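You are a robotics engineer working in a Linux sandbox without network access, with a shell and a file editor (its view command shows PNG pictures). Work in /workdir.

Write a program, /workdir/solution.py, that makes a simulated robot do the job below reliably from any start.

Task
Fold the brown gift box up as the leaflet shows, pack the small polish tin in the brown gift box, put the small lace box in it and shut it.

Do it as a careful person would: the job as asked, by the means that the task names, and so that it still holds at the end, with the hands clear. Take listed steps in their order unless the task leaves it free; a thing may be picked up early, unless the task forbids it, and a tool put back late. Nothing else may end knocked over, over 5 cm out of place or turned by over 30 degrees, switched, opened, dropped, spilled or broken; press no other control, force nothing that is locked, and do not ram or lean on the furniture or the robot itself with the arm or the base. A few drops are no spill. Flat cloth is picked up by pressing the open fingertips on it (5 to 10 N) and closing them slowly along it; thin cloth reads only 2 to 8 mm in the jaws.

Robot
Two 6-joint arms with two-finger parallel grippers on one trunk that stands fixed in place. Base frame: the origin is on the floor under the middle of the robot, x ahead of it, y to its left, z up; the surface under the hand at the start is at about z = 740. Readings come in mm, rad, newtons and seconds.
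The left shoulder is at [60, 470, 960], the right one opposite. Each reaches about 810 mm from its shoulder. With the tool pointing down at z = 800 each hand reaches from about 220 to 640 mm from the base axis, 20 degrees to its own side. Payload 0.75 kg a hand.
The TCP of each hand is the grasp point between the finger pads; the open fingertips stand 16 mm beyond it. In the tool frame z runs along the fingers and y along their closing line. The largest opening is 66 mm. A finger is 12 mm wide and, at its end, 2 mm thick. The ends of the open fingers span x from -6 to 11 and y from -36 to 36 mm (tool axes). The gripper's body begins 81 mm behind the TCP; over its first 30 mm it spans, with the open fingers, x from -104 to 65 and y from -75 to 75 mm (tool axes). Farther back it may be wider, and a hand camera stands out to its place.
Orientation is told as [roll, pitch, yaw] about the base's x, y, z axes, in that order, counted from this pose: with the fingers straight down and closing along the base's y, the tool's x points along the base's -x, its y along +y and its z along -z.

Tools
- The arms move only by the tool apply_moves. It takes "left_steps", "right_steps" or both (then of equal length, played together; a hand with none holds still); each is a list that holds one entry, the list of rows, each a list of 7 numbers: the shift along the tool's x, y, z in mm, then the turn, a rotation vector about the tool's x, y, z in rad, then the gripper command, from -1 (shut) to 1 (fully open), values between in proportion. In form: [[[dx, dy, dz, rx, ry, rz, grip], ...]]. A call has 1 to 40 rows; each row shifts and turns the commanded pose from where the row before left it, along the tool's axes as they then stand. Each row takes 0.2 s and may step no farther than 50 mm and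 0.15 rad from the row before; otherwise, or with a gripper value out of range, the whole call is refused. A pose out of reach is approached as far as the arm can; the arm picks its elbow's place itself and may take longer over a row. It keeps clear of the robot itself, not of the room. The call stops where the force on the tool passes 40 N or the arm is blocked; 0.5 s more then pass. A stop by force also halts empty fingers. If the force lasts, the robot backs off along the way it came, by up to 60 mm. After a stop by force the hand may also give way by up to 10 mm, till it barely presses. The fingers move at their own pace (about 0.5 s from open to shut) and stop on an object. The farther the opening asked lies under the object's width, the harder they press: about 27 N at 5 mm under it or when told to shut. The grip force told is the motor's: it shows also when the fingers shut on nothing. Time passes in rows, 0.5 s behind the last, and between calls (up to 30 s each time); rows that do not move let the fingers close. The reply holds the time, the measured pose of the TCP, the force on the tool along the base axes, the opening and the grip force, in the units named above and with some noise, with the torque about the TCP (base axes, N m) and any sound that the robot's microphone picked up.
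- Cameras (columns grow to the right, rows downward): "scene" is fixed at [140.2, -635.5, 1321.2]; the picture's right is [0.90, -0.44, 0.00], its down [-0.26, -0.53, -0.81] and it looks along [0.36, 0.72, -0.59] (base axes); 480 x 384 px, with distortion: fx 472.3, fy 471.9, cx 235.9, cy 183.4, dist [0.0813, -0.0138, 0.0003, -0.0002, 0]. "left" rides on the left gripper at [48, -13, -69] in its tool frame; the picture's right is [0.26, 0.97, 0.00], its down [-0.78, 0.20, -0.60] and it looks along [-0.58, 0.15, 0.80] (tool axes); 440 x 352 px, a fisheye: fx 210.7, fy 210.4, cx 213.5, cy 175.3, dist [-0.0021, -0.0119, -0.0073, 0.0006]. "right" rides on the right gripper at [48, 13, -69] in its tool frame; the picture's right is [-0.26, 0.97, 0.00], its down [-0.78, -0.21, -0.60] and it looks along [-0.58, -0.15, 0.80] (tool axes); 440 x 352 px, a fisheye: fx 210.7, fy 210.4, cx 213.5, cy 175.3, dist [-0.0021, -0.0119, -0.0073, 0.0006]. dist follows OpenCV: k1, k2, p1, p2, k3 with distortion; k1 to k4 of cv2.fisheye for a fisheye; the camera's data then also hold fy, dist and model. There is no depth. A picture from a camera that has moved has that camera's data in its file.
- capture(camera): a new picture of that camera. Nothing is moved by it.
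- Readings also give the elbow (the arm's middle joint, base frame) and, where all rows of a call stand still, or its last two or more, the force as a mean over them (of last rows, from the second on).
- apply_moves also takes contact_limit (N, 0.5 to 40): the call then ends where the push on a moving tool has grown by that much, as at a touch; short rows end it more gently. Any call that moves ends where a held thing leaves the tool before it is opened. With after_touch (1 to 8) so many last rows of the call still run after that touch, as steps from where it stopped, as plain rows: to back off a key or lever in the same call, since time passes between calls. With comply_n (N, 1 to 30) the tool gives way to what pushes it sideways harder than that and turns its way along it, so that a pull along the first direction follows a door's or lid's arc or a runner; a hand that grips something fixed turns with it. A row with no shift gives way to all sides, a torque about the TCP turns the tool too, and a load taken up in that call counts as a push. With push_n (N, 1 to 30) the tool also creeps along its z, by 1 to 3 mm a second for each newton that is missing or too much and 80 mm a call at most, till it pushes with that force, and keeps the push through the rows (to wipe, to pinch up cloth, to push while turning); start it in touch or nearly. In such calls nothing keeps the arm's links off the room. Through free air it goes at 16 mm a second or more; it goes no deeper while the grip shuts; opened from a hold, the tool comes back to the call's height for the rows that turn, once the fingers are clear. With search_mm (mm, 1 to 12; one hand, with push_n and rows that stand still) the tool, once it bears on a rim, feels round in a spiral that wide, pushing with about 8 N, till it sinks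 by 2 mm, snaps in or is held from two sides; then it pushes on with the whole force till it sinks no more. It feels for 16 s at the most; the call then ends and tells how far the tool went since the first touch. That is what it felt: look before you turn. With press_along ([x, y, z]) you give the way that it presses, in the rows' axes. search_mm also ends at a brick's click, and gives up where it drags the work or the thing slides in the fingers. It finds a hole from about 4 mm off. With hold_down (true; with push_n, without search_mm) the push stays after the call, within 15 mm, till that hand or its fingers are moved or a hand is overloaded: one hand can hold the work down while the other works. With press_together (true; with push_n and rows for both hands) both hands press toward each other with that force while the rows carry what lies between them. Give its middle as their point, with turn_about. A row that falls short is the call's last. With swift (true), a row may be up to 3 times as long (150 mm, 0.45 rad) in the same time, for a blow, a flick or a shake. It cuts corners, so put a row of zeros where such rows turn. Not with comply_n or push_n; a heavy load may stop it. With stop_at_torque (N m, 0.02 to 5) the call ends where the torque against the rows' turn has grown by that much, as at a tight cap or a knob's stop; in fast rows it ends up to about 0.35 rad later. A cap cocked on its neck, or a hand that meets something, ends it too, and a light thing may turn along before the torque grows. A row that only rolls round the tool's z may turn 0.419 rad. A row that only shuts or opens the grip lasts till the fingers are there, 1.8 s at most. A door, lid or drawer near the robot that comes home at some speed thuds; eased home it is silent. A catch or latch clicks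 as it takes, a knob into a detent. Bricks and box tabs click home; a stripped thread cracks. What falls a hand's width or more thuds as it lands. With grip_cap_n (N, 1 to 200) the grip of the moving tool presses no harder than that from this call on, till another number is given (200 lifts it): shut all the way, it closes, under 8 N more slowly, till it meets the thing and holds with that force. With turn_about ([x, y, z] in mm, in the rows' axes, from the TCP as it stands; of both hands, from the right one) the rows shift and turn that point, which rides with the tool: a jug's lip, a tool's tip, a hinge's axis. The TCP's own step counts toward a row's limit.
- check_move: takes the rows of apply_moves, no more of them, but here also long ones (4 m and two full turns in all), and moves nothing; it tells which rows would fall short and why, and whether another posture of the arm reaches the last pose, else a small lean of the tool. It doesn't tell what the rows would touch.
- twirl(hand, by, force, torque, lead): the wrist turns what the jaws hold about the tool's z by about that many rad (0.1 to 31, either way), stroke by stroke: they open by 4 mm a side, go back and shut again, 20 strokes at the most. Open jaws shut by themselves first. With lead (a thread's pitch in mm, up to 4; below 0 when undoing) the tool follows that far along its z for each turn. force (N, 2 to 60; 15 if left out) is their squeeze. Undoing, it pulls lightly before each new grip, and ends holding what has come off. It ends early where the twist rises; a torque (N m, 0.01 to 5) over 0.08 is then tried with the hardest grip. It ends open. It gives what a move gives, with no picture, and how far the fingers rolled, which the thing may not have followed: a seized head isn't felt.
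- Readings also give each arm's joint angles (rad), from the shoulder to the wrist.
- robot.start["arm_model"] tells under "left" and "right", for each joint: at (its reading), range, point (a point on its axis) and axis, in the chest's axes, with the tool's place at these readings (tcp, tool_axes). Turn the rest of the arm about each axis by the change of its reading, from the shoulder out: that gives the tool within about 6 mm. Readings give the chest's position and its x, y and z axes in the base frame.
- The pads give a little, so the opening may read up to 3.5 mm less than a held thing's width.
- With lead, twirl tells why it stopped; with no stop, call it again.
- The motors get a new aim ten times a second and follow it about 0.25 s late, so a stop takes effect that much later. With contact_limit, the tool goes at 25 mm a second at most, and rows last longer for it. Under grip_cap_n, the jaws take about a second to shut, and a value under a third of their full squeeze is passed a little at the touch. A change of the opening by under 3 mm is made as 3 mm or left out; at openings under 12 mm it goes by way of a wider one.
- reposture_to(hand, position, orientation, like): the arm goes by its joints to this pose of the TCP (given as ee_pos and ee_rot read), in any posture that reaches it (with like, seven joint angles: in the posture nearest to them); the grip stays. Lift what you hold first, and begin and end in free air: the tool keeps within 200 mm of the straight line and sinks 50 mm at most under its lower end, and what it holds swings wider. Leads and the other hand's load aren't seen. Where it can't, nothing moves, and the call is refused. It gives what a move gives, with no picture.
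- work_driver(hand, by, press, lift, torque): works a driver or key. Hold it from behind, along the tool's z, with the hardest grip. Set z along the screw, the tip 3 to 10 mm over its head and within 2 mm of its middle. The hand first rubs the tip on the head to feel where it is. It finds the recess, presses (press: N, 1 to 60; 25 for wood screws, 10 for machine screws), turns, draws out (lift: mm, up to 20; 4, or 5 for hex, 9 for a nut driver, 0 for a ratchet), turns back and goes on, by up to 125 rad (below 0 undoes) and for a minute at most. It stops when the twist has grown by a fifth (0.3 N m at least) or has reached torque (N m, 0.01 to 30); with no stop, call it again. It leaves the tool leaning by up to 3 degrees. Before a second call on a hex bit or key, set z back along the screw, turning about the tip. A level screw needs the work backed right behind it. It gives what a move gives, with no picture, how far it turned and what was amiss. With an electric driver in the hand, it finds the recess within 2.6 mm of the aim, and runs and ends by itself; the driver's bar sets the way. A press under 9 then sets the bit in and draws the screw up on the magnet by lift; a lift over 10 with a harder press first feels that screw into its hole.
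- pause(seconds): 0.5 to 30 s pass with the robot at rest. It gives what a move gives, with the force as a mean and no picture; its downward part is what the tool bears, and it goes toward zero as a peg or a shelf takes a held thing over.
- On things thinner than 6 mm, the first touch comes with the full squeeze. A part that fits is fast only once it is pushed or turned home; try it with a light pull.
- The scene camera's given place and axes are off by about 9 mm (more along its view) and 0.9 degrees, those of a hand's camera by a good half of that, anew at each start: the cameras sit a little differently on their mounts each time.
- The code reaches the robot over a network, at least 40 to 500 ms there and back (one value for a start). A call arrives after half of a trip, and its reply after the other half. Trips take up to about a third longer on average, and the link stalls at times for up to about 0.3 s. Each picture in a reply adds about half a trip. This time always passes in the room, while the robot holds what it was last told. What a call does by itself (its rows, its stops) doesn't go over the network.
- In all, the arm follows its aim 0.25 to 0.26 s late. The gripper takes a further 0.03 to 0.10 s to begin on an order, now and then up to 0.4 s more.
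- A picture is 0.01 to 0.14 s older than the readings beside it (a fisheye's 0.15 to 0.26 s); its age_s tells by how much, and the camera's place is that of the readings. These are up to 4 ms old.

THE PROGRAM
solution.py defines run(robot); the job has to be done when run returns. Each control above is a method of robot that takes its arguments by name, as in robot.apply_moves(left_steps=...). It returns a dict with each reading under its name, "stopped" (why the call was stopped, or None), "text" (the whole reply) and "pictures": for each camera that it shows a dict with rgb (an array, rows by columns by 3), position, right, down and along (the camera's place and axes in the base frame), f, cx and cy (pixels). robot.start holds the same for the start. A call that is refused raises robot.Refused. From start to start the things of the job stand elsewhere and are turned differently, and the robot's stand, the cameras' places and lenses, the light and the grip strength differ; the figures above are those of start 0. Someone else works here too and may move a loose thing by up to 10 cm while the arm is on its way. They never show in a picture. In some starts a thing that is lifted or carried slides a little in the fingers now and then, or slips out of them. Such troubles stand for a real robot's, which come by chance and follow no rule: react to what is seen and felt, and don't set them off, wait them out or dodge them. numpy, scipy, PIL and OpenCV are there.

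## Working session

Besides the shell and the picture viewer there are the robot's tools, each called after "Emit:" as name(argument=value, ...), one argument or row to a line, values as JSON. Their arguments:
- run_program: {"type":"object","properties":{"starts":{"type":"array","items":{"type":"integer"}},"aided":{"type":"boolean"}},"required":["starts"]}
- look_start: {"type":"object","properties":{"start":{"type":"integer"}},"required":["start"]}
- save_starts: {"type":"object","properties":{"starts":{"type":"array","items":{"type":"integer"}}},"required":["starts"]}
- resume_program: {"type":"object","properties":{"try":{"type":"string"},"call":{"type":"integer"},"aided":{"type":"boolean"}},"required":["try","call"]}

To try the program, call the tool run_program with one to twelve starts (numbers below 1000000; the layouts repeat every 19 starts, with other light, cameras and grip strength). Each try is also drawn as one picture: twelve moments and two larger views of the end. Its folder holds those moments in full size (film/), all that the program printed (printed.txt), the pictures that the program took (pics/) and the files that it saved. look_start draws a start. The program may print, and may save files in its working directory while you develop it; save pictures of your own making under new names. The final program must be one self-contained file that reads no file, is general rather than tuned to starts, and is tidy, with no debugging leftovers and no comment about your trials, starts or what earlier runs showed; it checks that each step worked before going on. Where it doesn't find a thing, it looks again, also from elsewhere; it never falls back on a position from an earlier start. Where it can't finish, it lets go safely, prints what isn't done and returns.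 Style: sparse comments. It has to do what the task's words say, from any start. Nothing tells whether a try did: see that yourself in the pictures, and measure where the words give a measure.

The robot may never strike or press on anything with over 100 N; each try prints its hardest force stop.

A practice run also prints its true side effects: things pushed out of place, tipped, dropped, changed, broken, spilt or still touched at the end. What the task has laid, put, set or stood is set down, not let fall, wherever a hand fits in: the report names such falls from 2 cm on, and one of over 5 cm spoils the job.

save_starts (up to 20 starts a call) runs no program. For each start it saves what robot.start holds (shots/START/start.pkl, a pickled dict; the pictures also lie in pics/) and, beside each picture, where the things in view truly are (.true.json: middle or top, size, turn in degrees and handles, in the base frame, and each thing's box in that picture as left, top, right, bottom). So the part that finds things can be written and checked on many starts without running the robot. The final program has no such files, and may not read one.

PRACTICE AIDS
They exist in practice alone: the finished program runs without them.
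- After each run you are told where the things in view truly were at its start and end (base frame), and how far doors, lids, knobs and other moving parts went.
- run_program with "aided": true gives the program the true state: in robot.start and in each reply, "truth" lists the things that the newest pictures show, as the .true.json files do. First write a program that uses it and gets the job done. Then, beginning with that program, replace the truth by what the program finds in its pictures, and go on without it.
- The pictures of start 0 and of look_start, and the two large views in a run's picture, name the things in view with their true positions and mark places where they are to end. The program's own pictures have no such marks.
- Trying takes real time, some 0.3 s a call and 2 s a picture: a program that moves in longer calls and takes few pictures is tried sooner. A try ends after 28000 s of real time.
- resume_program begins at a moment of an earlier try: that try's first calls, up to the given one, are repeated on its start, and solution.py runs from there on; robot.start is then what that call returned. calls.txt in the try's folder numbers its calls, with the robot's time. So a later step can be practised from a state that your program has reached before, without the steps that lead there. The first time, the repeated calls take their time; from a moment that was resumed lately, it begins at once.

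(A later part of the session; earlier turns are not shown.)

```bash
cd /workdir; cut -c1-200 runs/072_start122/log.txt | tail -42; echo; cut -c1-190 runs/072_start130/log.txt | grep -v "^[0-9]* \(held\|top\)" | head -120
```

```text
58 spot tin [ 302.8 -554.7  740. ] 1.0 | #18 true [ 302. -556.  749.] yaw 137.0
62 fit 2 () 0.93 1554 697.0 | #20 d(-1 1 -0.0)  | 
62 lace box right 18.5 [-200. -170.  270.   32.] | 
64 spot lace box [619.  -70.1 740. ] 0.94 Re[-5  2 -2] | #21 true [620. -71. 749.] yaw -119.0
69 gripped 41.6 | 
75 set down 41.6 Le[ 0  2 -4] | 
78 spot lace box [ 671.  -229.2  740. ] 0.98 Le[ 0  2 -4] | #22 true [ 671. -231.  749.] yaw 171.0
82 fit 2 () 0.91 1569 695.0 | #24 d(-1 1 -0.0)  | 
== raising the lid call 82 t=0 cpu=60
82 ease 41.0 Le[ 0  2 -5] Re[ 4 -2  0] | 
82 INSIST neither hand gets there Le[ 0  2 -5] Re[ 4 -2  0] | 
92 fit 2 () 0.92 1564 699.0 | #26 d(-1 1 -0.0)  | 
92 ease 41.0 | 
Traceback (most recent call last):
  File "/tmp/all.py", line 2025, in start_lid
    self.step(lambda box: box['lid'] > 12, self.plan_lift, self.lift_lid, {'lid': 16}, None, [LIFT_PLACES])
    ~~~~~~~~~^^^^^^^^^^^^^^^^^^^^^^^^^^^^^^^^^^^^^^^^^^^^^^^^^^^^^^^^^^^^^^^^^^^^^^^^^^^^^^^^^^^^^^^^^^^^^^
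  File "/tmp/all.py", line 2018, in step
    self.attempt(*how, anew=count > 0)
    ~~~~~~~~~~~~^^^^^^^^^^^^^^^^^^^^^^
  File "/tmp/all.py", line 2010, in attempt
    hand, plan = self.cheapest(planner, *options)
                 ~~~~~~~~~~~~~^^^^^^^^^^^^^^^^^^^
  File "/tmp/all.py", line 1032, in cheapest
    raise Blocked('neither hand gets there')
dev.Blocked: neither hand gets there

During handling of the above exception, another exception occurred:

Traceback (most recent call last):
  File "/tmp/all.py", line 2025, in start_lid
    self.step(lambda box: box['lid'] > 12, self.plan_lift, self.lift_lid, {'lid': 16}, None, [LIFT_PLACES])
    ~~~~~~~~~^^^^^^^^^^^^^^^^^^^^^^^^^^^^^^^^^^^^^^^^^^^^^^^^^^^^^^^^^^^^^^^^^^^^^^^^^^^^^^^^^^^^^^^^^^^^^^
  File "/tmp/all.py", line 2018, in step
    self.attempt(*how, anew=count > 0)
    ~~~~~~~~~~~~^^^^^^^^^^^^^^^^^^^^^^
  File "/tmp/all.py", line 2010, in attempt
    hand, plan = self.cheapest(planner, *options)
                 ~~~~~~~~~~~~~^^^^^^^^^^^^^^^^^^^
  File "/tmp/all.py", line 1032, in cheapest
    raise Blocked('neither hand gets there')
dev.Blocked: neither hand gets there

== finding the things call 0 t=0 cpu=1
38 calibrated 16 (array([-0.5,  0.1, -0.1,  1.6,  1.9, -2.1]), array([ 1.8,  0.4, -5.8])) (array([ 0.7, -0.3, -0.1, -1.2,  3. , -2.6]), array([ 9. ,  5.8, -3. ])) Le[ 0  0 -4] | x=446 y=-213
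38 locate lace box [532.6  59.7 740. ] [0.96, 0.98, 0.98] Le[ 0  0 -4] | #15 true [533.  60. 749.] yaw -125.0
38 locate tin [444.6   7.7 740. ] [0.63, 1.0, 1.0] Le[ 0  0 -4] | #15 true [449.   9. 749.] yaw -134.0
38 scene [ 641. -384.  746.] [-255, 184] 10 Le[ 0  0 -4] | 
== making room call 38 t=151 cpu=55
38 tin right 3.1 [-200.  230.  120.   -8.] Le[ 0  0 -4] | 
41 spot tin [445.6   9.7 740. ] 0.98 | #16 true [449.   9. 749.] yaw -134.0
45 gripped 53.0 Re[-3  0 -3] | 
52 set down 53.0 | 
55 spot tin [ 354.2 -506.1  740. ] 1.0 | #17 true [ 362. -506.  749.] yaw -131.0
59 fit 2 () 0.96 1482 735.0 | #19 d(-5 -2 -0.4)  | 
== raising the lid call 59 t=0 cpu=58
59 ease 39.9 Re[-25   0 -15] | 
59 push right [ 525. -160.] 15.7 Re[-25   0 -15] | 
64 table 0.8 Re[ 0 -4  2] | 
65 pushed | x=525 y=-144 yaw=126
71 fit 2 () 0.94 1315 606.0 | #21 d(-5 -2 -0.3)  | 
71 ease 9.2 | 
71 push right [ 505. -126.] 7.0 | 
75 table 2.6 Le[1 0 5] Re[ 0 -1  4] | 
76 pushed Le[1 0 6] Re[6 1 1] | x=508 y=-118
82 fit 2 () 0.95 1262 600.0 | #23 d(-5 -2 -0.4)  | 
82 ease 9.2 | 
82 push right [543. -90.] 5.1 | 
86 table 0.9 Le[ 0 -1  5] Re[-1 -3  2] | 
87 pushed Le[ 0 -1  6] | x=552 y=-88
93 fit 2 () 0.92 1454 672.0 | #25 d(-5 -2 -0.5)  | 
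93 ease 4.1 | 
93 do lift_lid right 2.5 | 
98 fit 1 () 0.98 392 202.0 | #26 d(-5 -2 -0.6)  | x=548 y=-84
102 table 0.9 Le[ 6  2 -1] Re[0 3 2] | 
103 touch [1.1 0.4 1. ] Le[ 6  1 -1] | 
110 fit 2 () 0.89 1215 528.0 | #28 d(-6 -2 -0.3)  | x=552 y=-84 lid=18 lf=1
== folding up the left side call 110 t=0 cpu=105
110 search 44 [394. -68. 232.] 8.6 | 
110 shift right [477. -78. 173.] 2.4 | 
119 fit 2 () 0.92 1679 770.0 | #30 d(-5 -1 -0.2)  | x=487 y=-82 yaw=172 iw=0 lf=8 heard: thud
119 search 1 [394. -68. 232.] 3.0 | 
119 shift right [438. -76. 202.] 4.4 | 
128 fit 2 () 0.89 1671 732.0 | #32 d(-5 -1 -0.3)  | x=441 y=-79 yaw=203 lf=11
128 search 183 [ 465. -132.   63.] 8.8 Re[-2 -3  4] | 
128 shift right [443. -92. 170.] 5.0 Re[-2 -3  4] | 
132 TROUBLE the arm fell short Le[ 1 -1  6] | x=448 y=-94 yaw=172 lid=27 lf=24 right hand out of reach, approached as far as the arm can: row 25 (row 25: the arm would meet the robot's body;
142 fit 2 () 0.90 1687 804.0 | #34 d(-5 -1 -0.2)  | y=-83 lid=18 lf=16
142 search 1 [ 465. -132.   63.] 3.4 | 
142 shift right [ 449. -100.  134.] 2.5 | 
151 fit 2 () 0.93 1583 790.0 | #36 d(-5 -2 -0.4)  | x=456 y=-100 yaw=134
151 search 21 None 6.0 | 
151 do crease right 2.5 | 
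155 fit 1 () 0.89 493 242.0 | #37 d(-4 -2 -0.6)  | rock=10 lid=12
178 fit 2 () 0.90 1926 747.0 | #39 d(-5 -1 -0.4)  | ls=90 lfe=-26 lbe=-24
== folding up the right side call 178 t=0 cpu=729
178 do crease left 1.6 | 
182 fit 1 () 0.92 1019 479.0 | #40 d(-5 -1 -0.4)  | rock=10 lid=12
205 fit 2 () 0.86 2295 770.0 | #42 d(-5 -2 -0.4)  | iw=2 rs=94 rfe=-39 rbe=-39
== making more room call 205 t=0 cpu=751
== folding in the right front ear call 205 t=0 cpu=752
205 search 23 [369. -93. 187.] 8.0 | 
205 shift right [369. -93. 187.] 0.1 | 
215 fit 2 () 0.83 2403 857.0 | #44 d(-5 -1 -0.4)  | x=376 y=-92 yaw=186 iw=-0 rs=90 llw=2
215 do fold_ear left 1.5 | 
230 fit 2 () 0.85 2505 826.0 | #46 d(-5 -1 -0.2)  | rfe=91
== folding in the left back ear call 230 t=0 cpu=767
230 do fold_ear right 0.6 | 
245 fit 2 () 0.82 2529 820.0 | #48 d(-5 -1 -0.3)  | rlw=0 lbe=89
== folding in the left front ear call 245 t=0 cpu=773
245 search 3 [424. -39. 215.] 5.2 | 
245 shift right [424. -39. 215.] 0.1 | 
254 fit 2 () 0.80 2579 850.0 | #50 d(-4 -1 -0.4)  | x=426 y=-42 yaw=214 rs=90
254 do fold_ear left 2.1 | 
269 fit 2 () 0.80 2520 865.0 | #52 d(-4 -1 -0.2)  | lfe=89
== folding in the right back ear call 269 t=0 cpu=782
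269 search 6 [419. -64. 203.] 5.3 | 
269 shift right [419. -64. 203.] 0.0 | 
278 fit 2 () 0.79 2447 759.0 | #54 d(-5 -1 -0.2)  | x=424 y=-64 yaw=203
278 do fold_ear right 0.9 Le[-4 -3 -2] | 
293 fit 2 () 0.78 2599 760.0 | #56 d(-5 -1 -0.1)  | rbe=93
== folding up the front wall call 293 t=0 cpu=796
293 do crease left 1.3 Le[-3 -2 -1] | 
297 fit 1 () 0.73 1171 296.0 | #57 d(-6 0 -0.3)  | rock=10 lid=12
317 fit 2 () 0.79 2955 858.0 | #59 d(-5 -2 -0.2)  | fw=45 wt=1 iw=1
== rolling the inner wall over call 317 t=0 cpu=813
317 search 98 [424. -39. 229.] 7.9 | 
317 shift right [424. -39. 229.] 0.0 | 
326 fit 2 () 0.76 2887 851.0 | #61 d(-5 -1 -0.5)  | x=429 y=-40 yaw=228
326 search 2 None 3.0 | 
326 do roll left 4.4 | 
334 over | fw=90 wt=71 iw=13
335 down Le[ 2 -2  6] Re[ 4 -1  0] | wt=98 iw=56
337 pinched 8.3 Re[5 1 0] | y=-44 wt=69 iw=111
337 rocked 8.3 Re[5 1 0] | 
338 level 8.2 Re[5 1 0] | 
341 TROUBLE the arm fell short Le[ 4 -1  2] | z=6 right hand out of reach, approached as far as the arm can: row 4 (row 4: the arm would meet the other arm; short by 6.0 mm and 0.0 rad)
352 fit 2 () 0.84 2534 823.0 | #63 d(-5 -1 -0.4) iw:60/65 lid:13/17 | x=425 z=1 fw=52 wt=55 iw=65 left hand out of reach, approached as far as the arm can: row 2 (row 2: the arm would meet t
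358 fit 4 () 0.84 5041 1599.0 | #65 d(-5 -1 -0.4) wt:60/55 iw:57/65 lid:13/17 | 
358 search 69 [410. -70. 221.] 7.4 Le[ 2 -2  1] | 
358 shift right [410. -70. 221.] 0.0 Le[ 2 -2  1] | 
367 fit 2 () 0.83 2556 844.0 | #67 d(-5 -1 -0.4) wt:61/55 iw:58/65 lid:13/17 | x=418 y=-70 yaw=221
367 do roll left 3.9 Le[ 4 -2  1] | 
375 over Le[ 0 -3 -4] | 
376 down Le[ 1 10 30] | fw=88 wt=20 iw=91 rs=92 rfe=121
376 TROUBLE the inner wall does not go over Le[ 1 10 30] | 
386 fit 2 () 0.84 2597 867.0 | #69 d(-5 -1 -0.4) lid:13/17 | fw=52 wt=44 iw=66 rfe=91 left hand out of reach, approached as far as the arm can: row 1 (row 1: the arm is stretched; short by 0
392 fit 4 () 0.83 5041 1624.0 | #71 d(-5 -1 -0.4)  | 
392 search 51 None 6.9 | 
392 do roll left 4.1 | 
400 over | 
401 down Le[ 2 10 32] | fw=88 wt=7 iw=100 lfe=130
401 TROUBLE the inner wall does not go over Le[ 2 10 32] | 
411 fit 2 () 0.80 2589 884.0 | #73 d(-5 -1 -0.4)  | fw=52 wt=35 iw=65 lfe=90 left hand out of reach, approached as far as the arm can: row 1 (row 1: the arm is stretched; short by 0.0 mm and
417 fit 4 () 0.82 5119 1770.0 | #75 d(-4 -1 -0.5) wt:29/35 | 
417 search 66 None 7.2 | 
417 do roll left 4.3 | 
423 over | 
424 down Le[ 2  9 25] | fw=85 wt=-4 iw=121 lfe=106
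424 TROUBLE the inner wall does not go over Le[ 2  9 25] | 
434 fit 2 () 0.80 2518 939.0 | #77 d(-4 -1 -0.5) wt:24/18 iw:64/68 lid:13/17 | fw=52 wt=18 iw=68 lfe=90 left hand out of reach, approached as far as the arm can: row 1 (row 1: the arm is str
440 fit 4 () 0.83 5132 1814.0 | #79 d(-5 -1 -0.5) wt:28/18 iw:59/68 | 
440 INSIST it did not take | 
```

```bash
cd /workdir; for s in 124 123; do echo == $s; awk '/shutting the box/{f=1} f' runs/072_start$s/log.txt | grep -v " down \| tucked " | sed -E 's/ (rfe|lfe|rbe|lbe)=[-0-9]+//g; s/ (wt|iw|rfe|lfe|rbe|lbe|ls|rs|llw|rlw):[-0-9\/]+//g' | cut -c1-130; done
```

```text
== 124
== shutting the box call 405 t=0 cpu=203
405 do shut right 1.3 | 
413 half -1.0 Le[-3  2 -2] | bw=91 lid=58
415 scores 618 | #76 d(-1 3 1.1) |
428 out Re[ 4  1 -1] | bw=87 lid=84 lf=92
434 fit 2 () 0.62 2269 428.0 | #78 d(-3 -1 0.4) bw:78/51 lid:4/48 lf:94/76 | x=422 y=81 yaw=158 bw=51 lid=48 lf=76
440 fit 4 () 0.79 5247 1591.0 | #80 d(-3 -0 0.4) | 
440 do shut right 1.3 | 
448 half -5.0 Le[-5 -1 -3] Re[ 1 -4 17] | bw=91 lid=51
450 scores 1079 | #81 d(-2 2 0.2) lf:62/76 |
460 bear Le[ 3  6 -1] Re[ 1 -6 18] | bw=87 lid=69 lf=126
461 bear Le[ 4  6 -1] Re[ 1 -5 18] | 
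463 out Re[ 1 -1 16] | z=-4 rock=4 lid=76 lf=81
469 fit 2 () 0.82 2449 806.0 | #83 d(-2 -0 0.3) | y=88 z=-0 rock=-0 bw=51 lid=48
475 fit 4 () 0.80 5393 1699.0 | #85 d(-3 -0 0.4) | 
475 do shut right 1.2 Re[ 3  2 -1] | 
482 half -2.0 Le[-6  1 -1] | bw=88 lid=62
484 scores 453 | #86 d(-1 4 0.3) lf:62/81 |
496 bear Le[ 1  3 -4] Re[ 2 -2  5] | bw=86 lid=79 lf=131
497 bear Le[ 1  1 -6] | x=425 y=89 lid=82 lf=127
499 out Le[-3  1  2] Re[  5   7 -13] | x=422 y=84 lid=96 lf=89
505 fit 2 () 0.82 2168 692.0 | #88 d(-3 -1 0.4) | x=425 y=89 bw=52 lid=56 lf=83
511 fit 4 () 0.79 4963 1472.0 | #90 d(-4 0 0.4) | 
511 do shut right 1.2 | 
517 half -4.0 Le[-6 -2 -1] | x=428 bw=84 lid=68
519 scores 444 | #91 d(-5 3 0.2) bw:90/84 lid:62/69 lf:62/82 |
531 bear Le[ 3  3 -4] Re[ 2 -2  6] | bw=86 lid=79 lf=132
532 bear Le[ 4  1 -6] Re[ 2 -1  3] | z=-2 rock=3 lid=84 lf=128
534 out Le[-3  1  3] Re[  5   7 -11] | x=422 y=83 z=-0 rock=0 lid=96 lf=99
540 fit 2 () 0.79 2399 696.0 | #93 d(-2 -1 0.3) | x=425 y=88 bw=52 lid=58 lf=83
546 fit 4 () 0.76 4956 1321.0 | #95 d(-3 -0 0.4) | 
546 do shut right 1.2 Le[ 3 -3 -2] Re[ 1  3 -1] | 
553 half -3.0 Le[-7 -1  2] | x=427 bw=84 lid=68
555 scores 515 | #96 d(-3 3 0.3) bw:90/84 lid:61/68 lf:62/83 |
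567 bear Le[ 2  4 -2] Re[ 2 -2  6] | lid=79
568 bear Le[ 2  3 -4] Re[ 3 -1  4] | 
570 out Re[  6   8 -12] | x=421 y=82 lid=96 lf=97
576 fit 2 () 0.79 2341 646.0 | #98 d(-2 -1 0.2) | x=426 y=91 bw=52 lid=58 lf=85
582 fit 4 () 0.77 4866 1256.0 | #100 d(-3 -0 0.4) | 
582 search 2 None 2.5 | 
582 do shut right 1.2 | 
588 half -3.0 Le[-4 -1  0] | x=428 bw=84 lid=68
590 scores 420 | #101 d(-4 3 -0.1) bw:90/84 lid:61/69 lf:62/84 |
602 bear Le[ 3  3 -3] Re[ 2 -1  5] | lid=80 lf=130
603 bear Le[ 4  2 -5] Re[3 1 2] | y=91 lid=83 lf=127
605 out Re[ 4  6 -4] | x=425 y=86 lid=88 lf=114
611 fit 2 () 0.78 2391 666.0 | #103 d(-2 -0 -0.2) | x=427 y=92 bw=52 lid=58 lf=85
617 fit 4 () 0.76 5095 1307.0 | #105 d(-2 -0 0.2) | 
617 search 2 None 2.6 Le[ 0 -4  1] | 
617 do shut right 1.2 Le[ 0 -4  1] | 
623 half -4.0 Le[-5 -2 -1] | y=94 bw=84 lid=68
625 scores 512 | #106 d(-2 2 0.5) bw:90/84 lid:63/69 lf:62/85 |
636 bear Le[ 3  2 -3] Re[ 2 -1  5] | bw=86 lid=80 lf=130
637 bear Le[ 3  3 -4] Re[ 5  6 -9] | x=424 y=89 lid=95 lf=95
639 out Le[-1 -1  4] Re[  6   7 -11] |
645 fit 2 () 0.76 2399 659.0 | #108 d(-2 -1 0.3) | x=426 y=94 bw=52 lid=58 lf=85
651 fit 4 () 0.77 5202 1316.0 | #110 d(-2 -0 0.3) | 
651 search 2 None 2.7 Le[ 1 -4  3] | 
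651 do shut right 1.2 Le[ 1 -4  3] | 
659 half -3.0 Le[-6 -1 -1] Re[6 0 1] | bw=84 lid=68
661 scores 602 | #111 d(-2 2 0.3) bw:90/84 lid:61/68 lf:62/85 |
671 bear Le[ 3  2 -3] Re[ 6 -1  4] | lid=80 lf=130
672 bear Le[ 3  1 -4] Re[7 0 3] | 
674 out Le[-1 -1  3] Re[ 9  5 -4] | x=423 y=92 lid=88 lf=116
680 fit 2 () 0.83 1868 521.0 | #113 d(-2 1 0.3) | y=94 lid=81 lf=93 llw=97
680 INSIST the lid does not stay shut Le[ 1 -1  3] Re[7 1 2] | 
690 fit 2 () 0.86 1805 524.0 | #115 d(-2 1 0.2) | 
690 do latch left 1.5 Le[-1 -1  4] Re[10 -2 -2] | 
695 front Re[10 -4 -2] | lid=83 llw=99
697 bear Re[10 -4 -2] | lid=93 lf=87
702 fit 2 () 0.67 2503 416.0 | #117 d(-2 -1 0.4) bw:27/44 lid:80/58 lf:58/85 | x=427 y=88 yaw=166 bw=44 lid=58
708 fit 4 () 0.65 5504 861.0 | #119 d(-2 -1 0.3) bw:27/44 lid:81/58 lf:57/85 | 
708 search 1 [415.  60. 145.] 2.7 Re[ 4 -1  0] | 
708 shift left [415.  60. 145.] 0.0 Re[ 4 -1  0] | 
717 fit 2 () 0.66 2298 376.0 | #121 d(-3 1 0.4) bw:27/44 lid:79/57 lf:58/85 | x=415 y=63 yaw=144
717 do shut right 2.6 Re[ 7  1 -1] | 
725 half -2.0 Le[-2 -3  5] Re[ 4 -1  1] | y=68 bw=84 lid=68
727 scores 469 | #122 d(-0 -0 0.1) bw:90/84 lid:62/68 lf:58/85 |
739 bear Re[ 3 -3  5] | lid=79 lf=130
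740 bear Re[ 3 -2  4] | 
742 out Le[-3 -1  6] Re[  3   8 -12] | x=411 y=59 lid=96 lf=87
748 fit 2 () 0.79 2147 653.0 | #124 d(-2 -0 0.4) | x=416 y=65 bw=52 lid=58
754 fit 4 () 0.79 4449 1305.0 | #126 d(-2 1 0.6) | 
754 do shut right 2.6 | 
762 half -5.0 Le[-5 -2  6] Re[3 0 2] | y=69 bw=84 lid=69 rlw=99
764 scores 461 | #127 d(1 0 0.1) bw:90/84 lid:63/70 lf:62/85 |
775 bear Re[ 2 -4  8] | bw=86 lid=79 lf=130
776 bear Re[ 1 -3  7] | 
778 out Le[-2 -2  6] | x=416 y=68 lid=86 lf=92
784 fit 2 () 0.91 1847 609.0 | #129 d(-1 1 0.5) |
784 do latch left 1.3 | 
787 front Re[3 3 1] |
789 bear Le[-4 -1 13] Re[3 2 1] | x=418
790 bear Le[-4 -1 12] Re[3 2 2] | 
791 bear Le[ 2  1 -6] Re[3 2 2] | x=414 lid=96 lf=87
796 fit 2 () 0.57 2344 392.0 | #131 d(-24 15 0.4) | bw=52 lid=57
796 fit 2 (120, 36) 0.81 2330 747.0 | #131 d(-1 -1 0.4) | 
802 fit 4 () 0.81 4656 1458.0 | #133 d(-2 -0 0.5) | 
802 do shut right 2.6 | 
810 half -2.0 Le[-3 -2  6] | y=71 bw=84 lid=68
812 scores 484 | #134 d(0 0 -0.5) bw:90/84 lid:62/68 lf:62/85 |
824 bear Re[ 1 -3  5] | bw=86 lid=79 lf=131
825 bear Re[ 1 -1  3] | 
827 out Le[-3 -2  6] | x=413 y=68 lid=86 lf=92
833 fit 2 () 0.91 1850 599.0 | #136 d(-2 -0 0.6) |
833 do latch right 1.2 Le[ 0 -1  4] | 
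838 front Le[ 1 -1  5] |
840 bear Le[ 2 -1  5] Re[-1 -3 13] | x=415 y=71
841 bear Le[ 2 -1  5] Re[ 0 -2 10] | 
842 bear Le[ 2 -1  5] Re[-1 -2 10] | 
843 bear Le[ 2 -1  5] Re[-1 -1 10] | 
848 fit 2 () 0.92 1529 512.0 | #138 d(-2 0 0.4) |
848 do latch left 1.1 Le[ 1 -1  6] | 
853 front |
855 bear Le[-3 -1  9] | 
856 bear Le[-3 -1  9] | 
857 bear Le[-3 -1  9] | 
858 bear Le[-3 -1  9] | 
863 fit 2 () 0.92 1497 524.0 | #140 d(-2 0 0.7) lf:87/91 |
863 do latch left 1.1 Le[0 0 6] | 
868 front |
870 bear Le[-2 -1  9] | 
871 bear Le[-3 -1  9] | 
872 bear Le[-3 -1  9] | 
873 bear Le[-3 -1  8] | 
878 fit 2 () 0.94 1503 541.0 | #142 d(-2 0 0.4) |
Traceback (most recent call last):
  File "/tmp/all.py", line 2131, in insist
    step(*details)
    ~~~~^^^^^^^^^^
  File "/tmp/all.py", line 2078, in close
    raise Trouble('the lid does not stay shut')
dev.Trouble: the lid does not stay shut

During handling of the above exception, another exception occurred:

Traceback (most recent call last):
  File "/workdir/dev.py", line 113, in run
    try: f(robot)
         ~^^^^^^^
  File "solution.py", line 6, in run
    for step in j.steps(): j.insist(*step)
                           ~~~~~~~~^^^^^^^
  File "/tmp/all.py", line 2139, in insist
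    step(*details)
    ~~~~^^^^^^^^^^
  File "/tmp/all.py", line 2078, in close
    raise Trouble('the lid does not stay shut')
dev.Trouble: the lid does not stay shut
== 123
== shutting the box call 413 t=0 cpu=192
413 do shut right 2.1 | 
421 half -1.0 Le[-2 -1  3] | bw=91 lid=59
423 scores 557 | #75 d(2 4 -0.5) | 
435 bear Re[-1 -2  4] | bw=86 lid=79 lf=130
437 out Re[  1   9 -11] | x=421 y=57 lid=95 lf=85
443 fit 2 () 0.62 2051 347.0 | #77 d(1 1 -0.0) bw:94/52 lid:-14/54 lf:108/80 | x=425 y=62 bw=52 lid=54 lf=80
449 fit 4 () 0.63 4366 552.0 | #79 d(2 1 -0.1) bw:34/52 lid:79/54 lf:53/80 | 
449 do shut right 2.0 Re[ 1  3 -2] | 
455 half -5.0 Le[-3 -4  5] Re[ 0 -6 17] | y=66 bw=91 lid=56
457 scores 532 | #80 d(2 -0 -0.3) lid:61/56 lf:53/80 | 
467 bear Le[0 5 3] Re[ 0 -8 19] | lid=68
468 bear Le[0 5 3] Re[ 0 -6 18] | lid=70 lf=130
470 out Re[ 0 -3 17] | rock=2 lid=75 lf=82
476 fit 2 () 0.65 2047 317.0 | #82 d(1 1 -0.2) bw:33/52 lid:79/54 lf:53/82 | rock=-0 bw=52 lid=54
482 fit 4 () 0.63 4350 530.0 | #84 d(1 1 -0.1) bw:33/52 lid:79/54 lf:54/82 |
482 do shut right 2.0 | 
489 half 0.0 Le[-1  1  4] | bw=90 lid=60
491 scores 322 | #85 d(2 2 -0.6) bw:90/86 lf:54/82 | x=431 y=73 bw=86 lid=65
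503 bear | bw=86 lid=81 lf=130
505 out Re[  2   9 -14] | x=428 y=69 lid=96 lf=84
511 fit 2 () 0.83 2000 605.0 | #87 d(2 2 -0.2) | x=433 y=75 bw=52 lid=57
517 fit 4 () 0.74 4188 948.0 | #89 d(2 2 -0.1) |
517 do shut right 2.0 | 
523 half -5.0 Le[-2 -3  4] | y=78 bw=85 lid=71
525 scores 211 | #90 d(3 1 -0.0) bw:90/85 lid:64/71 lf:62/83 |
536 bear Le[ 1 -1 -6] Re[ 1 -2  6] | bw=87 lid=80 lf=130
537 bear Le[ 1 -1 -6] Re[ 1 -2  5] | 
539 out Re[  1   6 -10] | x=433 y=75 lid=96 lf=101
545 fit 2 () 0.79 1907 555.0 | #92 d(2 2 -0.3) | x=435 y=79 bw=53 lid=58 lf=83
551 fit 4 () 0.73 4171 910.0 | #94 d(2 2 -0.1) |
551 do shut right 2.0 | 
559 half -2.0 | bw=86 lid=68
561 scores 237 | #95 d(3 3 -0.1) bw:90/85 lid:64/69 lf:62/83 |
572 bear Le[ 2  0 -4] | lid=83 lf=128
574 out Re[  3   8 -12] | x=432 y=75 lid=96 lf=94
580 fit 2 () 0.83 1528 400.0 | #97 d(0 -0 -0.8) | x=435 y=80 lid=84 lf=92
580 do latch left 1.1 Re[ 2  4 -3] | 
585 front Re[ 2  4 -1] | 
591 fit 2 () 0.89 1613 470.0 | #99 d(2 4 0.1) bw:83/87 lid:90/86 | 
591 do latch left 1.4 Re[1 3 1] | 
595 front Re[2 4 2] | 
601 fit 2 () 0.90 1623 482.0 | #101 d(3 4 -0.0) bw:82/87 lid:90/86 |
601 do latch left 1.4 Re[ 3  1 -2] | 
606 front Re[ 4 -1 -2] |
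612 fit 2 () 0.91 1608 488.0 | #103 d(3 4 -0.2) bw:82/87 lid:90/86 |
612 INSIST the lid does not stay shut Re[ 3 -1 -3] | 
622 fit 2 () 0.93 1609 508.0 | #105 d(3 4 -0.2) bw:82/87 lid:90/86 | 
622 do latch left 1.5 Re[ 2  4 -5] | 
627 front Re[ 1  5 -3] |
633 fit 2 () 0.89 1605 473.0 | #107 d(3 4 -0.1) bw:82/87 lid:90/86 |
633 do shut right 0.5 Re[ 0  2 -4] | 
641 half 1.0 | y=83
643 scores 287 | #108 d(4 5 -0.2) lid:62/85 lf:62/92 |
656 out Le[-2 -3  1] Re[-1  2 -6] | 
662 fit 2 () 0.91 1741 519.0 | #110 d(3 4 -0.2) bw:82/87 lid:92/88 | 
662 do latch left 1.2 Le[ 0 -2 -3] | 
667 front Re[2 3 1] |
673 fit 2 () 0.90 1576 483.0 | #112 d(2 4 -0.1) bw:82/87 lid:90/86 | lid=86
673 do shut right 0.5 | 
681 half -2.0 Re[ 0 -2  3] | y=90 bw=89 lid=75 lf=97
683 scores 306 | #113 d(3 2 0.3) lid:68/76 lf:62/96 |
696 out Re[ 2  0 -6] | 
702 fit 2 () 0.91 1632 492.0 | #115 d(3 4 0.1) bw:82/87 | 
702 do latch left 1.2 Le[ 2 -1 -3] Re[3 2 0] | 
707 front Re[3 3 2] | 
713 fit 2 () 0.91 1561 500.0 | #117 d(3 4 0.3) bw:82/87 lid:90/86 | lid=86 lf=92
713 do shut right 0.6 | 
721 half -3.0 Le[-4 -1  2] Re[ 1 -2  6] | y=95 bw=90 lid=72 lf=81
723 scores 573 | #118 d(3 4 0.0) lf:62/81 |
735 bear Le[-6 -8 15] Re[-1 -1  9] | 
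736 bear Le[-6 -8 15] Re[-1 -1  8] | 
738 out Re[ 0  4 -4] | x=439 y=90 lid=90 lf=21
744 fit 2 () 0.56 2185 241.0 | #120 d(1 5 0.0) bw:62/53 lid:33/58 lf:67/48 | x=443 y=95 bw=53 lid=58 lf=48
744 fit 2 (120, 36) 0.57 2091 251.0 | #120 d(2 4 0.0) bw:62/53 lid:33/58 lf:114/48 | 
750 fit 4 () 0.54 4619 342.0 | #122 d(1 3 -0.1) bw:64/53 lid:32/58 lf:68/48 | 
750 fit 4 (160, 60) 0.65 3992 435.0 | #122 d(0 3 0.2) bw:35/53 lid:81/58 lf:91/48 | 
750 do shut right 2.0 Le[-1  1 -4] Re[ 2  4 -3] | 
758 half -2.0 | bw=84 lid=70
760 scores 458 | #123 d(0 4 -0.4) bw:90/84 lid:61/70 lf:62/48 |
772 bear Le[-1  0 -4] Re[-3 -1  4] | bw=86 lid=81 lf=129
774 out Le[-2  1 -3] Re[ -1   8 -11] | x=441 y=92 lid=96 lf=85
780 fit 2 () 0.83 2056 417.0 | #125 d(0 2 0.2) | x=443 y=95
780 do latch left 0.7 Le[ 0 -1 -4] Re[ 1  6 -2] | 
783 front Re[1 6 0] |
789 fit 2 () 0.82 2251 412.0 | #127 d(1 2 0.2) lf:81/84 |
Traceback (most recent call last):
  File "/tmp/all.py", line 2131, in insist
    step(*details)
    ~~~~^^^^^^^^^^
  File "/tmp/all.py", line 2078, in close
    raise Trouble('the lid does not stay shut')
dev.Trouble: the lid does not stay shut

During handling of the above exception, another exception occurred:

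Traceback (most recent call last):
  File "/workdir/dev.py", line 113, in run
    try: f(robot)
         ~^^^^^^^
  File "solution.py", line 6, in run
    for step in j.steps(): j.insist(*step)
                           ~~~~~~~~^^^^^^^
  File "/tmp/all.py", line 2139, in insist
    step(*details)
    ~~~~^^^^^^^^^^
  File "/tmp/all.py", line 2078, in close
    raise Trouble('the lid does not stay shut')
dev.Trouble: the lid does not stay shut
```

```bash
cd /workdir; cut -c1-330 runs/072_start130/log.txt | grep -v "^[0-9]* \(held\|top\)" | sed -n '121,175p' | grep -v " fit [24] " ; cat src/b_arm.py; grep -l "does not go over" runs/0[5-7]*/log.txt
```

```text
450 search 45 None 6.7 | 
450 do roll left 4.5 | 
458 over | fw=56 wt=29 iw=71
459 down Le[ 2  8 24] | fw=83 wt=-4 iw=123 lfe=102
459 TROUBLE the inner wall does not go over Le[ 2  8 24] | 
475 search 63 None 7.5 | 
475 do roll left 4.6 | 
482 over | 
483 down Le[ 2  9 24] | fw=86 wt=-5 iw=123 lfe=104
483 TROUBLE the inner wall does not go over Le[ 2  9 24] | 
499 search 107 None 7.8 | 
499 do roll left 4.8 | 
507 over | fw=57 wt=28 iw=78
508 down Le[ 2 -4  0] | fw=69 wt=14 iw=88
510 pinched 40.5 Le[ 2 -3  0] | 
514 rocked 40.5 Le[2 0 5] | fw=63 wt=4
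515 waited 40.5 Le[3 0 5] | 
516 TROUBLE out of the left arm's reach Le[3 0 5] | 
531 search 68 [392. -79. 228.] 7.5 | 
531 shift right [392. -79. 228.] 0.0 | 
540 search 40 None 4.0 Le[ 5 -3  1] | 
540 do roll left 5.4 Le[ 5 -3  1] | 
547 over | fw=55 wt=27 iw=76
548 down Le[ 2  9 17] | fw=87 wt=7 iw=121 rs=92 rfe=98
550 pinched 8.2 | y=-82 fw=91 wt=58 rfe=90
550 rocked 8.2 | 
551 level 8.2 | 
558 seat 9.2 Re[ 3 -3 -1] | z=2 wt=61 iw=118
562 seat 9.2 Re[ 4 -4 -2] | wt=66 iw=114
566 seat 9.2 Re[ 3 -3 -2] | 
569 seated Re[ 3 -2 -2] | y=-80 wt=65 iw=93
Traceback (most recent call last):
  File "/tmp/all.py", line 2131, in insist
    step(*details)
    ~~~~^^^^^^^^^^
  File "/tmp/all.py", line 2041, in double_wall
    self.step(lambda box: box['front wall'] > 80 and box['wall top'] + box['inner wall'] > 165,
    ~~~~~~~~~^^^^^^^^^^^^^^^^^^^^^^^^^^^^^^^^^^^^^^^^^^^^^^^^^^^^^^^^^^^^^^^^^^^^^^^^^^^^^^^^^^
  File "/tmp/all.py", line 2020, in step
    raise Trouble('it did not take')
dev.Trouble: it did not take

During handling of the above exception, another exception occurred:


TIP = np.array([3., 0, 16])
WIDE = 66.
UPPER, FORE, HAND = np.array([60., 0, 300]), 300., 200.
FLANGE = turn(1, -np.pi / 2) @ DOWN
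STIFFNESS = np.array([130, 275, 230, 30, 37, 15.])
PLATFORM = block((-300, -700, 600), (183, 700, 843))

# Balls that cover a hand: x, y, z, radius, share of the half opening in y, and slack where it has to come close.
BALLS = np.array(
    [(x, s * y, z, r, s, slack) for s in (1, -1) for x, y, z, r, slack in (
        (3, 2, 10, 4, 22), (-2, 5, -1, 6, 12), (8, 5, -1, 6, 12), (-6, 8.5, -15, 8, 6), (10, 8.5, -15, 8, 6),
        (-10, 14, -35, 11, 0), (13, 14, -35, 11, 0), (-17, 17, -56, 12, 0), (19, 17, -56, 12, 0))]
    + [(0, y, -84, 20, 0, 0) for y in (-57, -28, 0, 28, 57)]
    + [(48, 13, -76, 16, 0, 0), (48, -13, -76, 16, 0, 0), (28, 0, -100, 20, 0, 0), (-78, 0, -100, 31, 0, 0),
       (-45, 0, -108, 22, 0, 0), (0, 0, -122, 38, 0, 0), (0, 0, -165, 32, 0, 0), (0, 0, -200, 36, 0, 0)], float)
FOREARM = np.array([.2, .4, .6])
RADII = np.r_[BALLS[:, 3], 32 + 0 * FOREARM]
SLACK = np.r_[BALLS[:, 5], 0 * FOREARM]


class Arm:
    """One arm's kinematics, and commands that make up for its soft, sticking joints."""

    def __init__(self, start, hand):
        self.hand = hand
        model = start['arm_model'][hand]
        self.shoulder = np.array(model['point'][1]) + [0, 0, round(start['chest position'][2], -1)]
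        self.limits = np.delete(np.array(model['range']), 2, 0)
        self.offset = np.zeros(6)
        self.lag = np.array([[-2.5, 5.5, 0, -3, -3, -2], [2.5, 47.5, 11, 2, 5, 2]]) / 1000
        self.sense = np.zeros(6, int)
        self.read(start)
        self.width = WIDE
        self.settle()

    def read(self, reply):
        R = Rotation.from_euler('xyz', reply[self.hand + '_ee_rot']).as_matrix() @ DOWN
        self.q = self.solve(reply[self.hand + '_ee_pos'] + R @ TIP, R)[0]
        self.opening = reply[self.hand + '_opening']

    def settle(self):
        """The command is the measured pose again, as after a stop."""
        self.wanted, self.sent, self.force = self.q.copy(), self.pose(self.q), np.zeros(3)

    def links(self, q):
        waist = turn(2, -q[0])
        elbow = self.shoulder + waist @ turn(1, q[1]) @ UPPER
        fore = waist @ turn(1, q[1] + q[2] - np.pi / 2)
        wrist = elbow + FORE * fore[:, 0]
        rolled = fore @ turn(0, -q[3])
        R = rolled @ turn(1, q[4]) @ turn(0, -q[5]) @ FLANGE
        axes = np.array([-UP, waist[:, 1], waist[:, 1], -fore[:, 0], rolled[:, 1], -R[:, 2]])
        return wrist + R @ (TIP + HAND * UP), R, axes, np.array([self.shoulder] * 2 + [elbow] + [wrist] * 3)

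    def pose(self, q):
        return self.links(q)[:2]

    def tip(self):
        return self.pose(self.q + self.offset)

    def goal(self):
        return self.pose(self.wanted + self.offset)

    def solve(self, p, R):
        """Joint angles for the middle of the fingertips, the reach to spare, the elbow and the wrist."""
        wrist = p - R @ (TIP + HAND * UP)
        d = wrist - self.shoulder
        r, z, upper = np.hypot(d[..., 0], d[..., 1]), d[..., 2], norm(UPPER)
        span = np.hypot(r, z)
        a = np.arctan2(r, z) - np.arccos(np.clip((upper ** 2 + span ** 2 - FORE ** 2) / (2 * upper * span), -1, 1))
        b = np.arctan2(r - upper * np.sin(a), z - upper * np.cos(a))
        heading = np.arctan2(d[..., 1], d[..., 0])
        M = np.swapaxes(turn(2, heading) @ turn(1, b - np.pi / 2), -1, -2) @ R @ FLANGE.T
        lift = a - np.arctan2(UPPER[0], UPPER[2])
        q = np.stack([-heading, lift, b - lift, -np.arctan2(M[..., 1, 0], -M[..., 2, 0]),
                      np.arccos(np.clip(M[..., 0, 0], -1, 1)), -np.arctan2(M[..., 0, 1], M[..., 0, 2])], -1)
        room = np.minimum(q - self.offset - self.limits[:, 0], self.limits[:, 1] - q + self.offset).min(-1)
        spare = np.minimum(np.minimum(600 - span, (room - .03) * 300), (q[..., 4] - .3) * 300)
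        elbow = self.shoulder + upper * np.stack([np.sin(a) * np.cos(heading), np.sin(a) * np.sin(heading), np.cos(a)], -1)
        return q, spare, elbow, wrist

    def balls(self, p, R, width):
        local = BALLS[:, :3] - TIP + np.asarray(width, float)[..., None, None] / 2 * BALLS[:, 4:5] * [0, 1, 0]
        _, _, elbow, wrist = self.solve(p, R)
        fore = wrist[..., None, :] + (elbow - wrist)[..., None, :] * FOREARM[:, None]
        return np.concatenate([p[..., None, :] + local @ np.swapaxes(R, -1, -2), fore], -2)

    def trailing(self, q):
        p, R, axes, at = self.links(q)
        masses = ((.8, (at[1] + at[2]) / 2), (.9, (at[2] + at[3]) / 2), (.9, p - 146 * R[:, 2]))
        load = sum(m * axes[1] @ np.cross(c - at[1], -9.81e-3 * UP) for m, c in masses)
        lag = self.lag[self.sense, np.arange(6)]
        lag[1] += (load - 8.7) * (.0015, .0043)[self.sense[1]]
        return lag

    def row(self, q, width, force):
        p, _, axes, at = self.links(q + self.offset)
        give = np.cross(axes, p - at) / 1000 / STIFFNESS[:, None]
        load, more = give @ force, give @ (force - self.force)
        step = q - self.wanted + .3 * more * (load * more > 0)
        self.sense = np.where(abs(step) > 2e-4, step < 0, self.sense).astype(int)
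        self.wanted, self.width, self.force = q, width, force
        command = np.clip(q - self.trailing(q) + load, self.limits[:, 0] + .004, self.limits[:, 1] - .004)
        (p0, R0), (p1, R1) = self.sent, self.pose(command)
        shift, spin = R0.T @ (p1 - R1 @ TIP - p0) + TIP, to_vec(R0.T @ R1)
        share = min(1, 48 / (norm(shift) + 1e-9), .145 / (norm(spin) + 1e-9))
        R1 = R0 @ from_vec(spin * share)
        self.sent = p0 + R0 @ (shift * share - TIP) + R1 @ TIP, R1
        return [*map(float, shift * share), *map(float, spin * share), float(np.clip(2 * width / WIDE - 1, -1, 1))]

    def learn(self):
        error = self.wanted - self.q
        short = (error < 0) == self.sense
        self.lag[self.sense, np.arange(6)] -= np.clip(error, -.02, .02) * np.where(short, .8, .7)
        return np.where(short | (abs(error) < .0015), self.wanted, self.q)
runs/072_start130/log.txt
```

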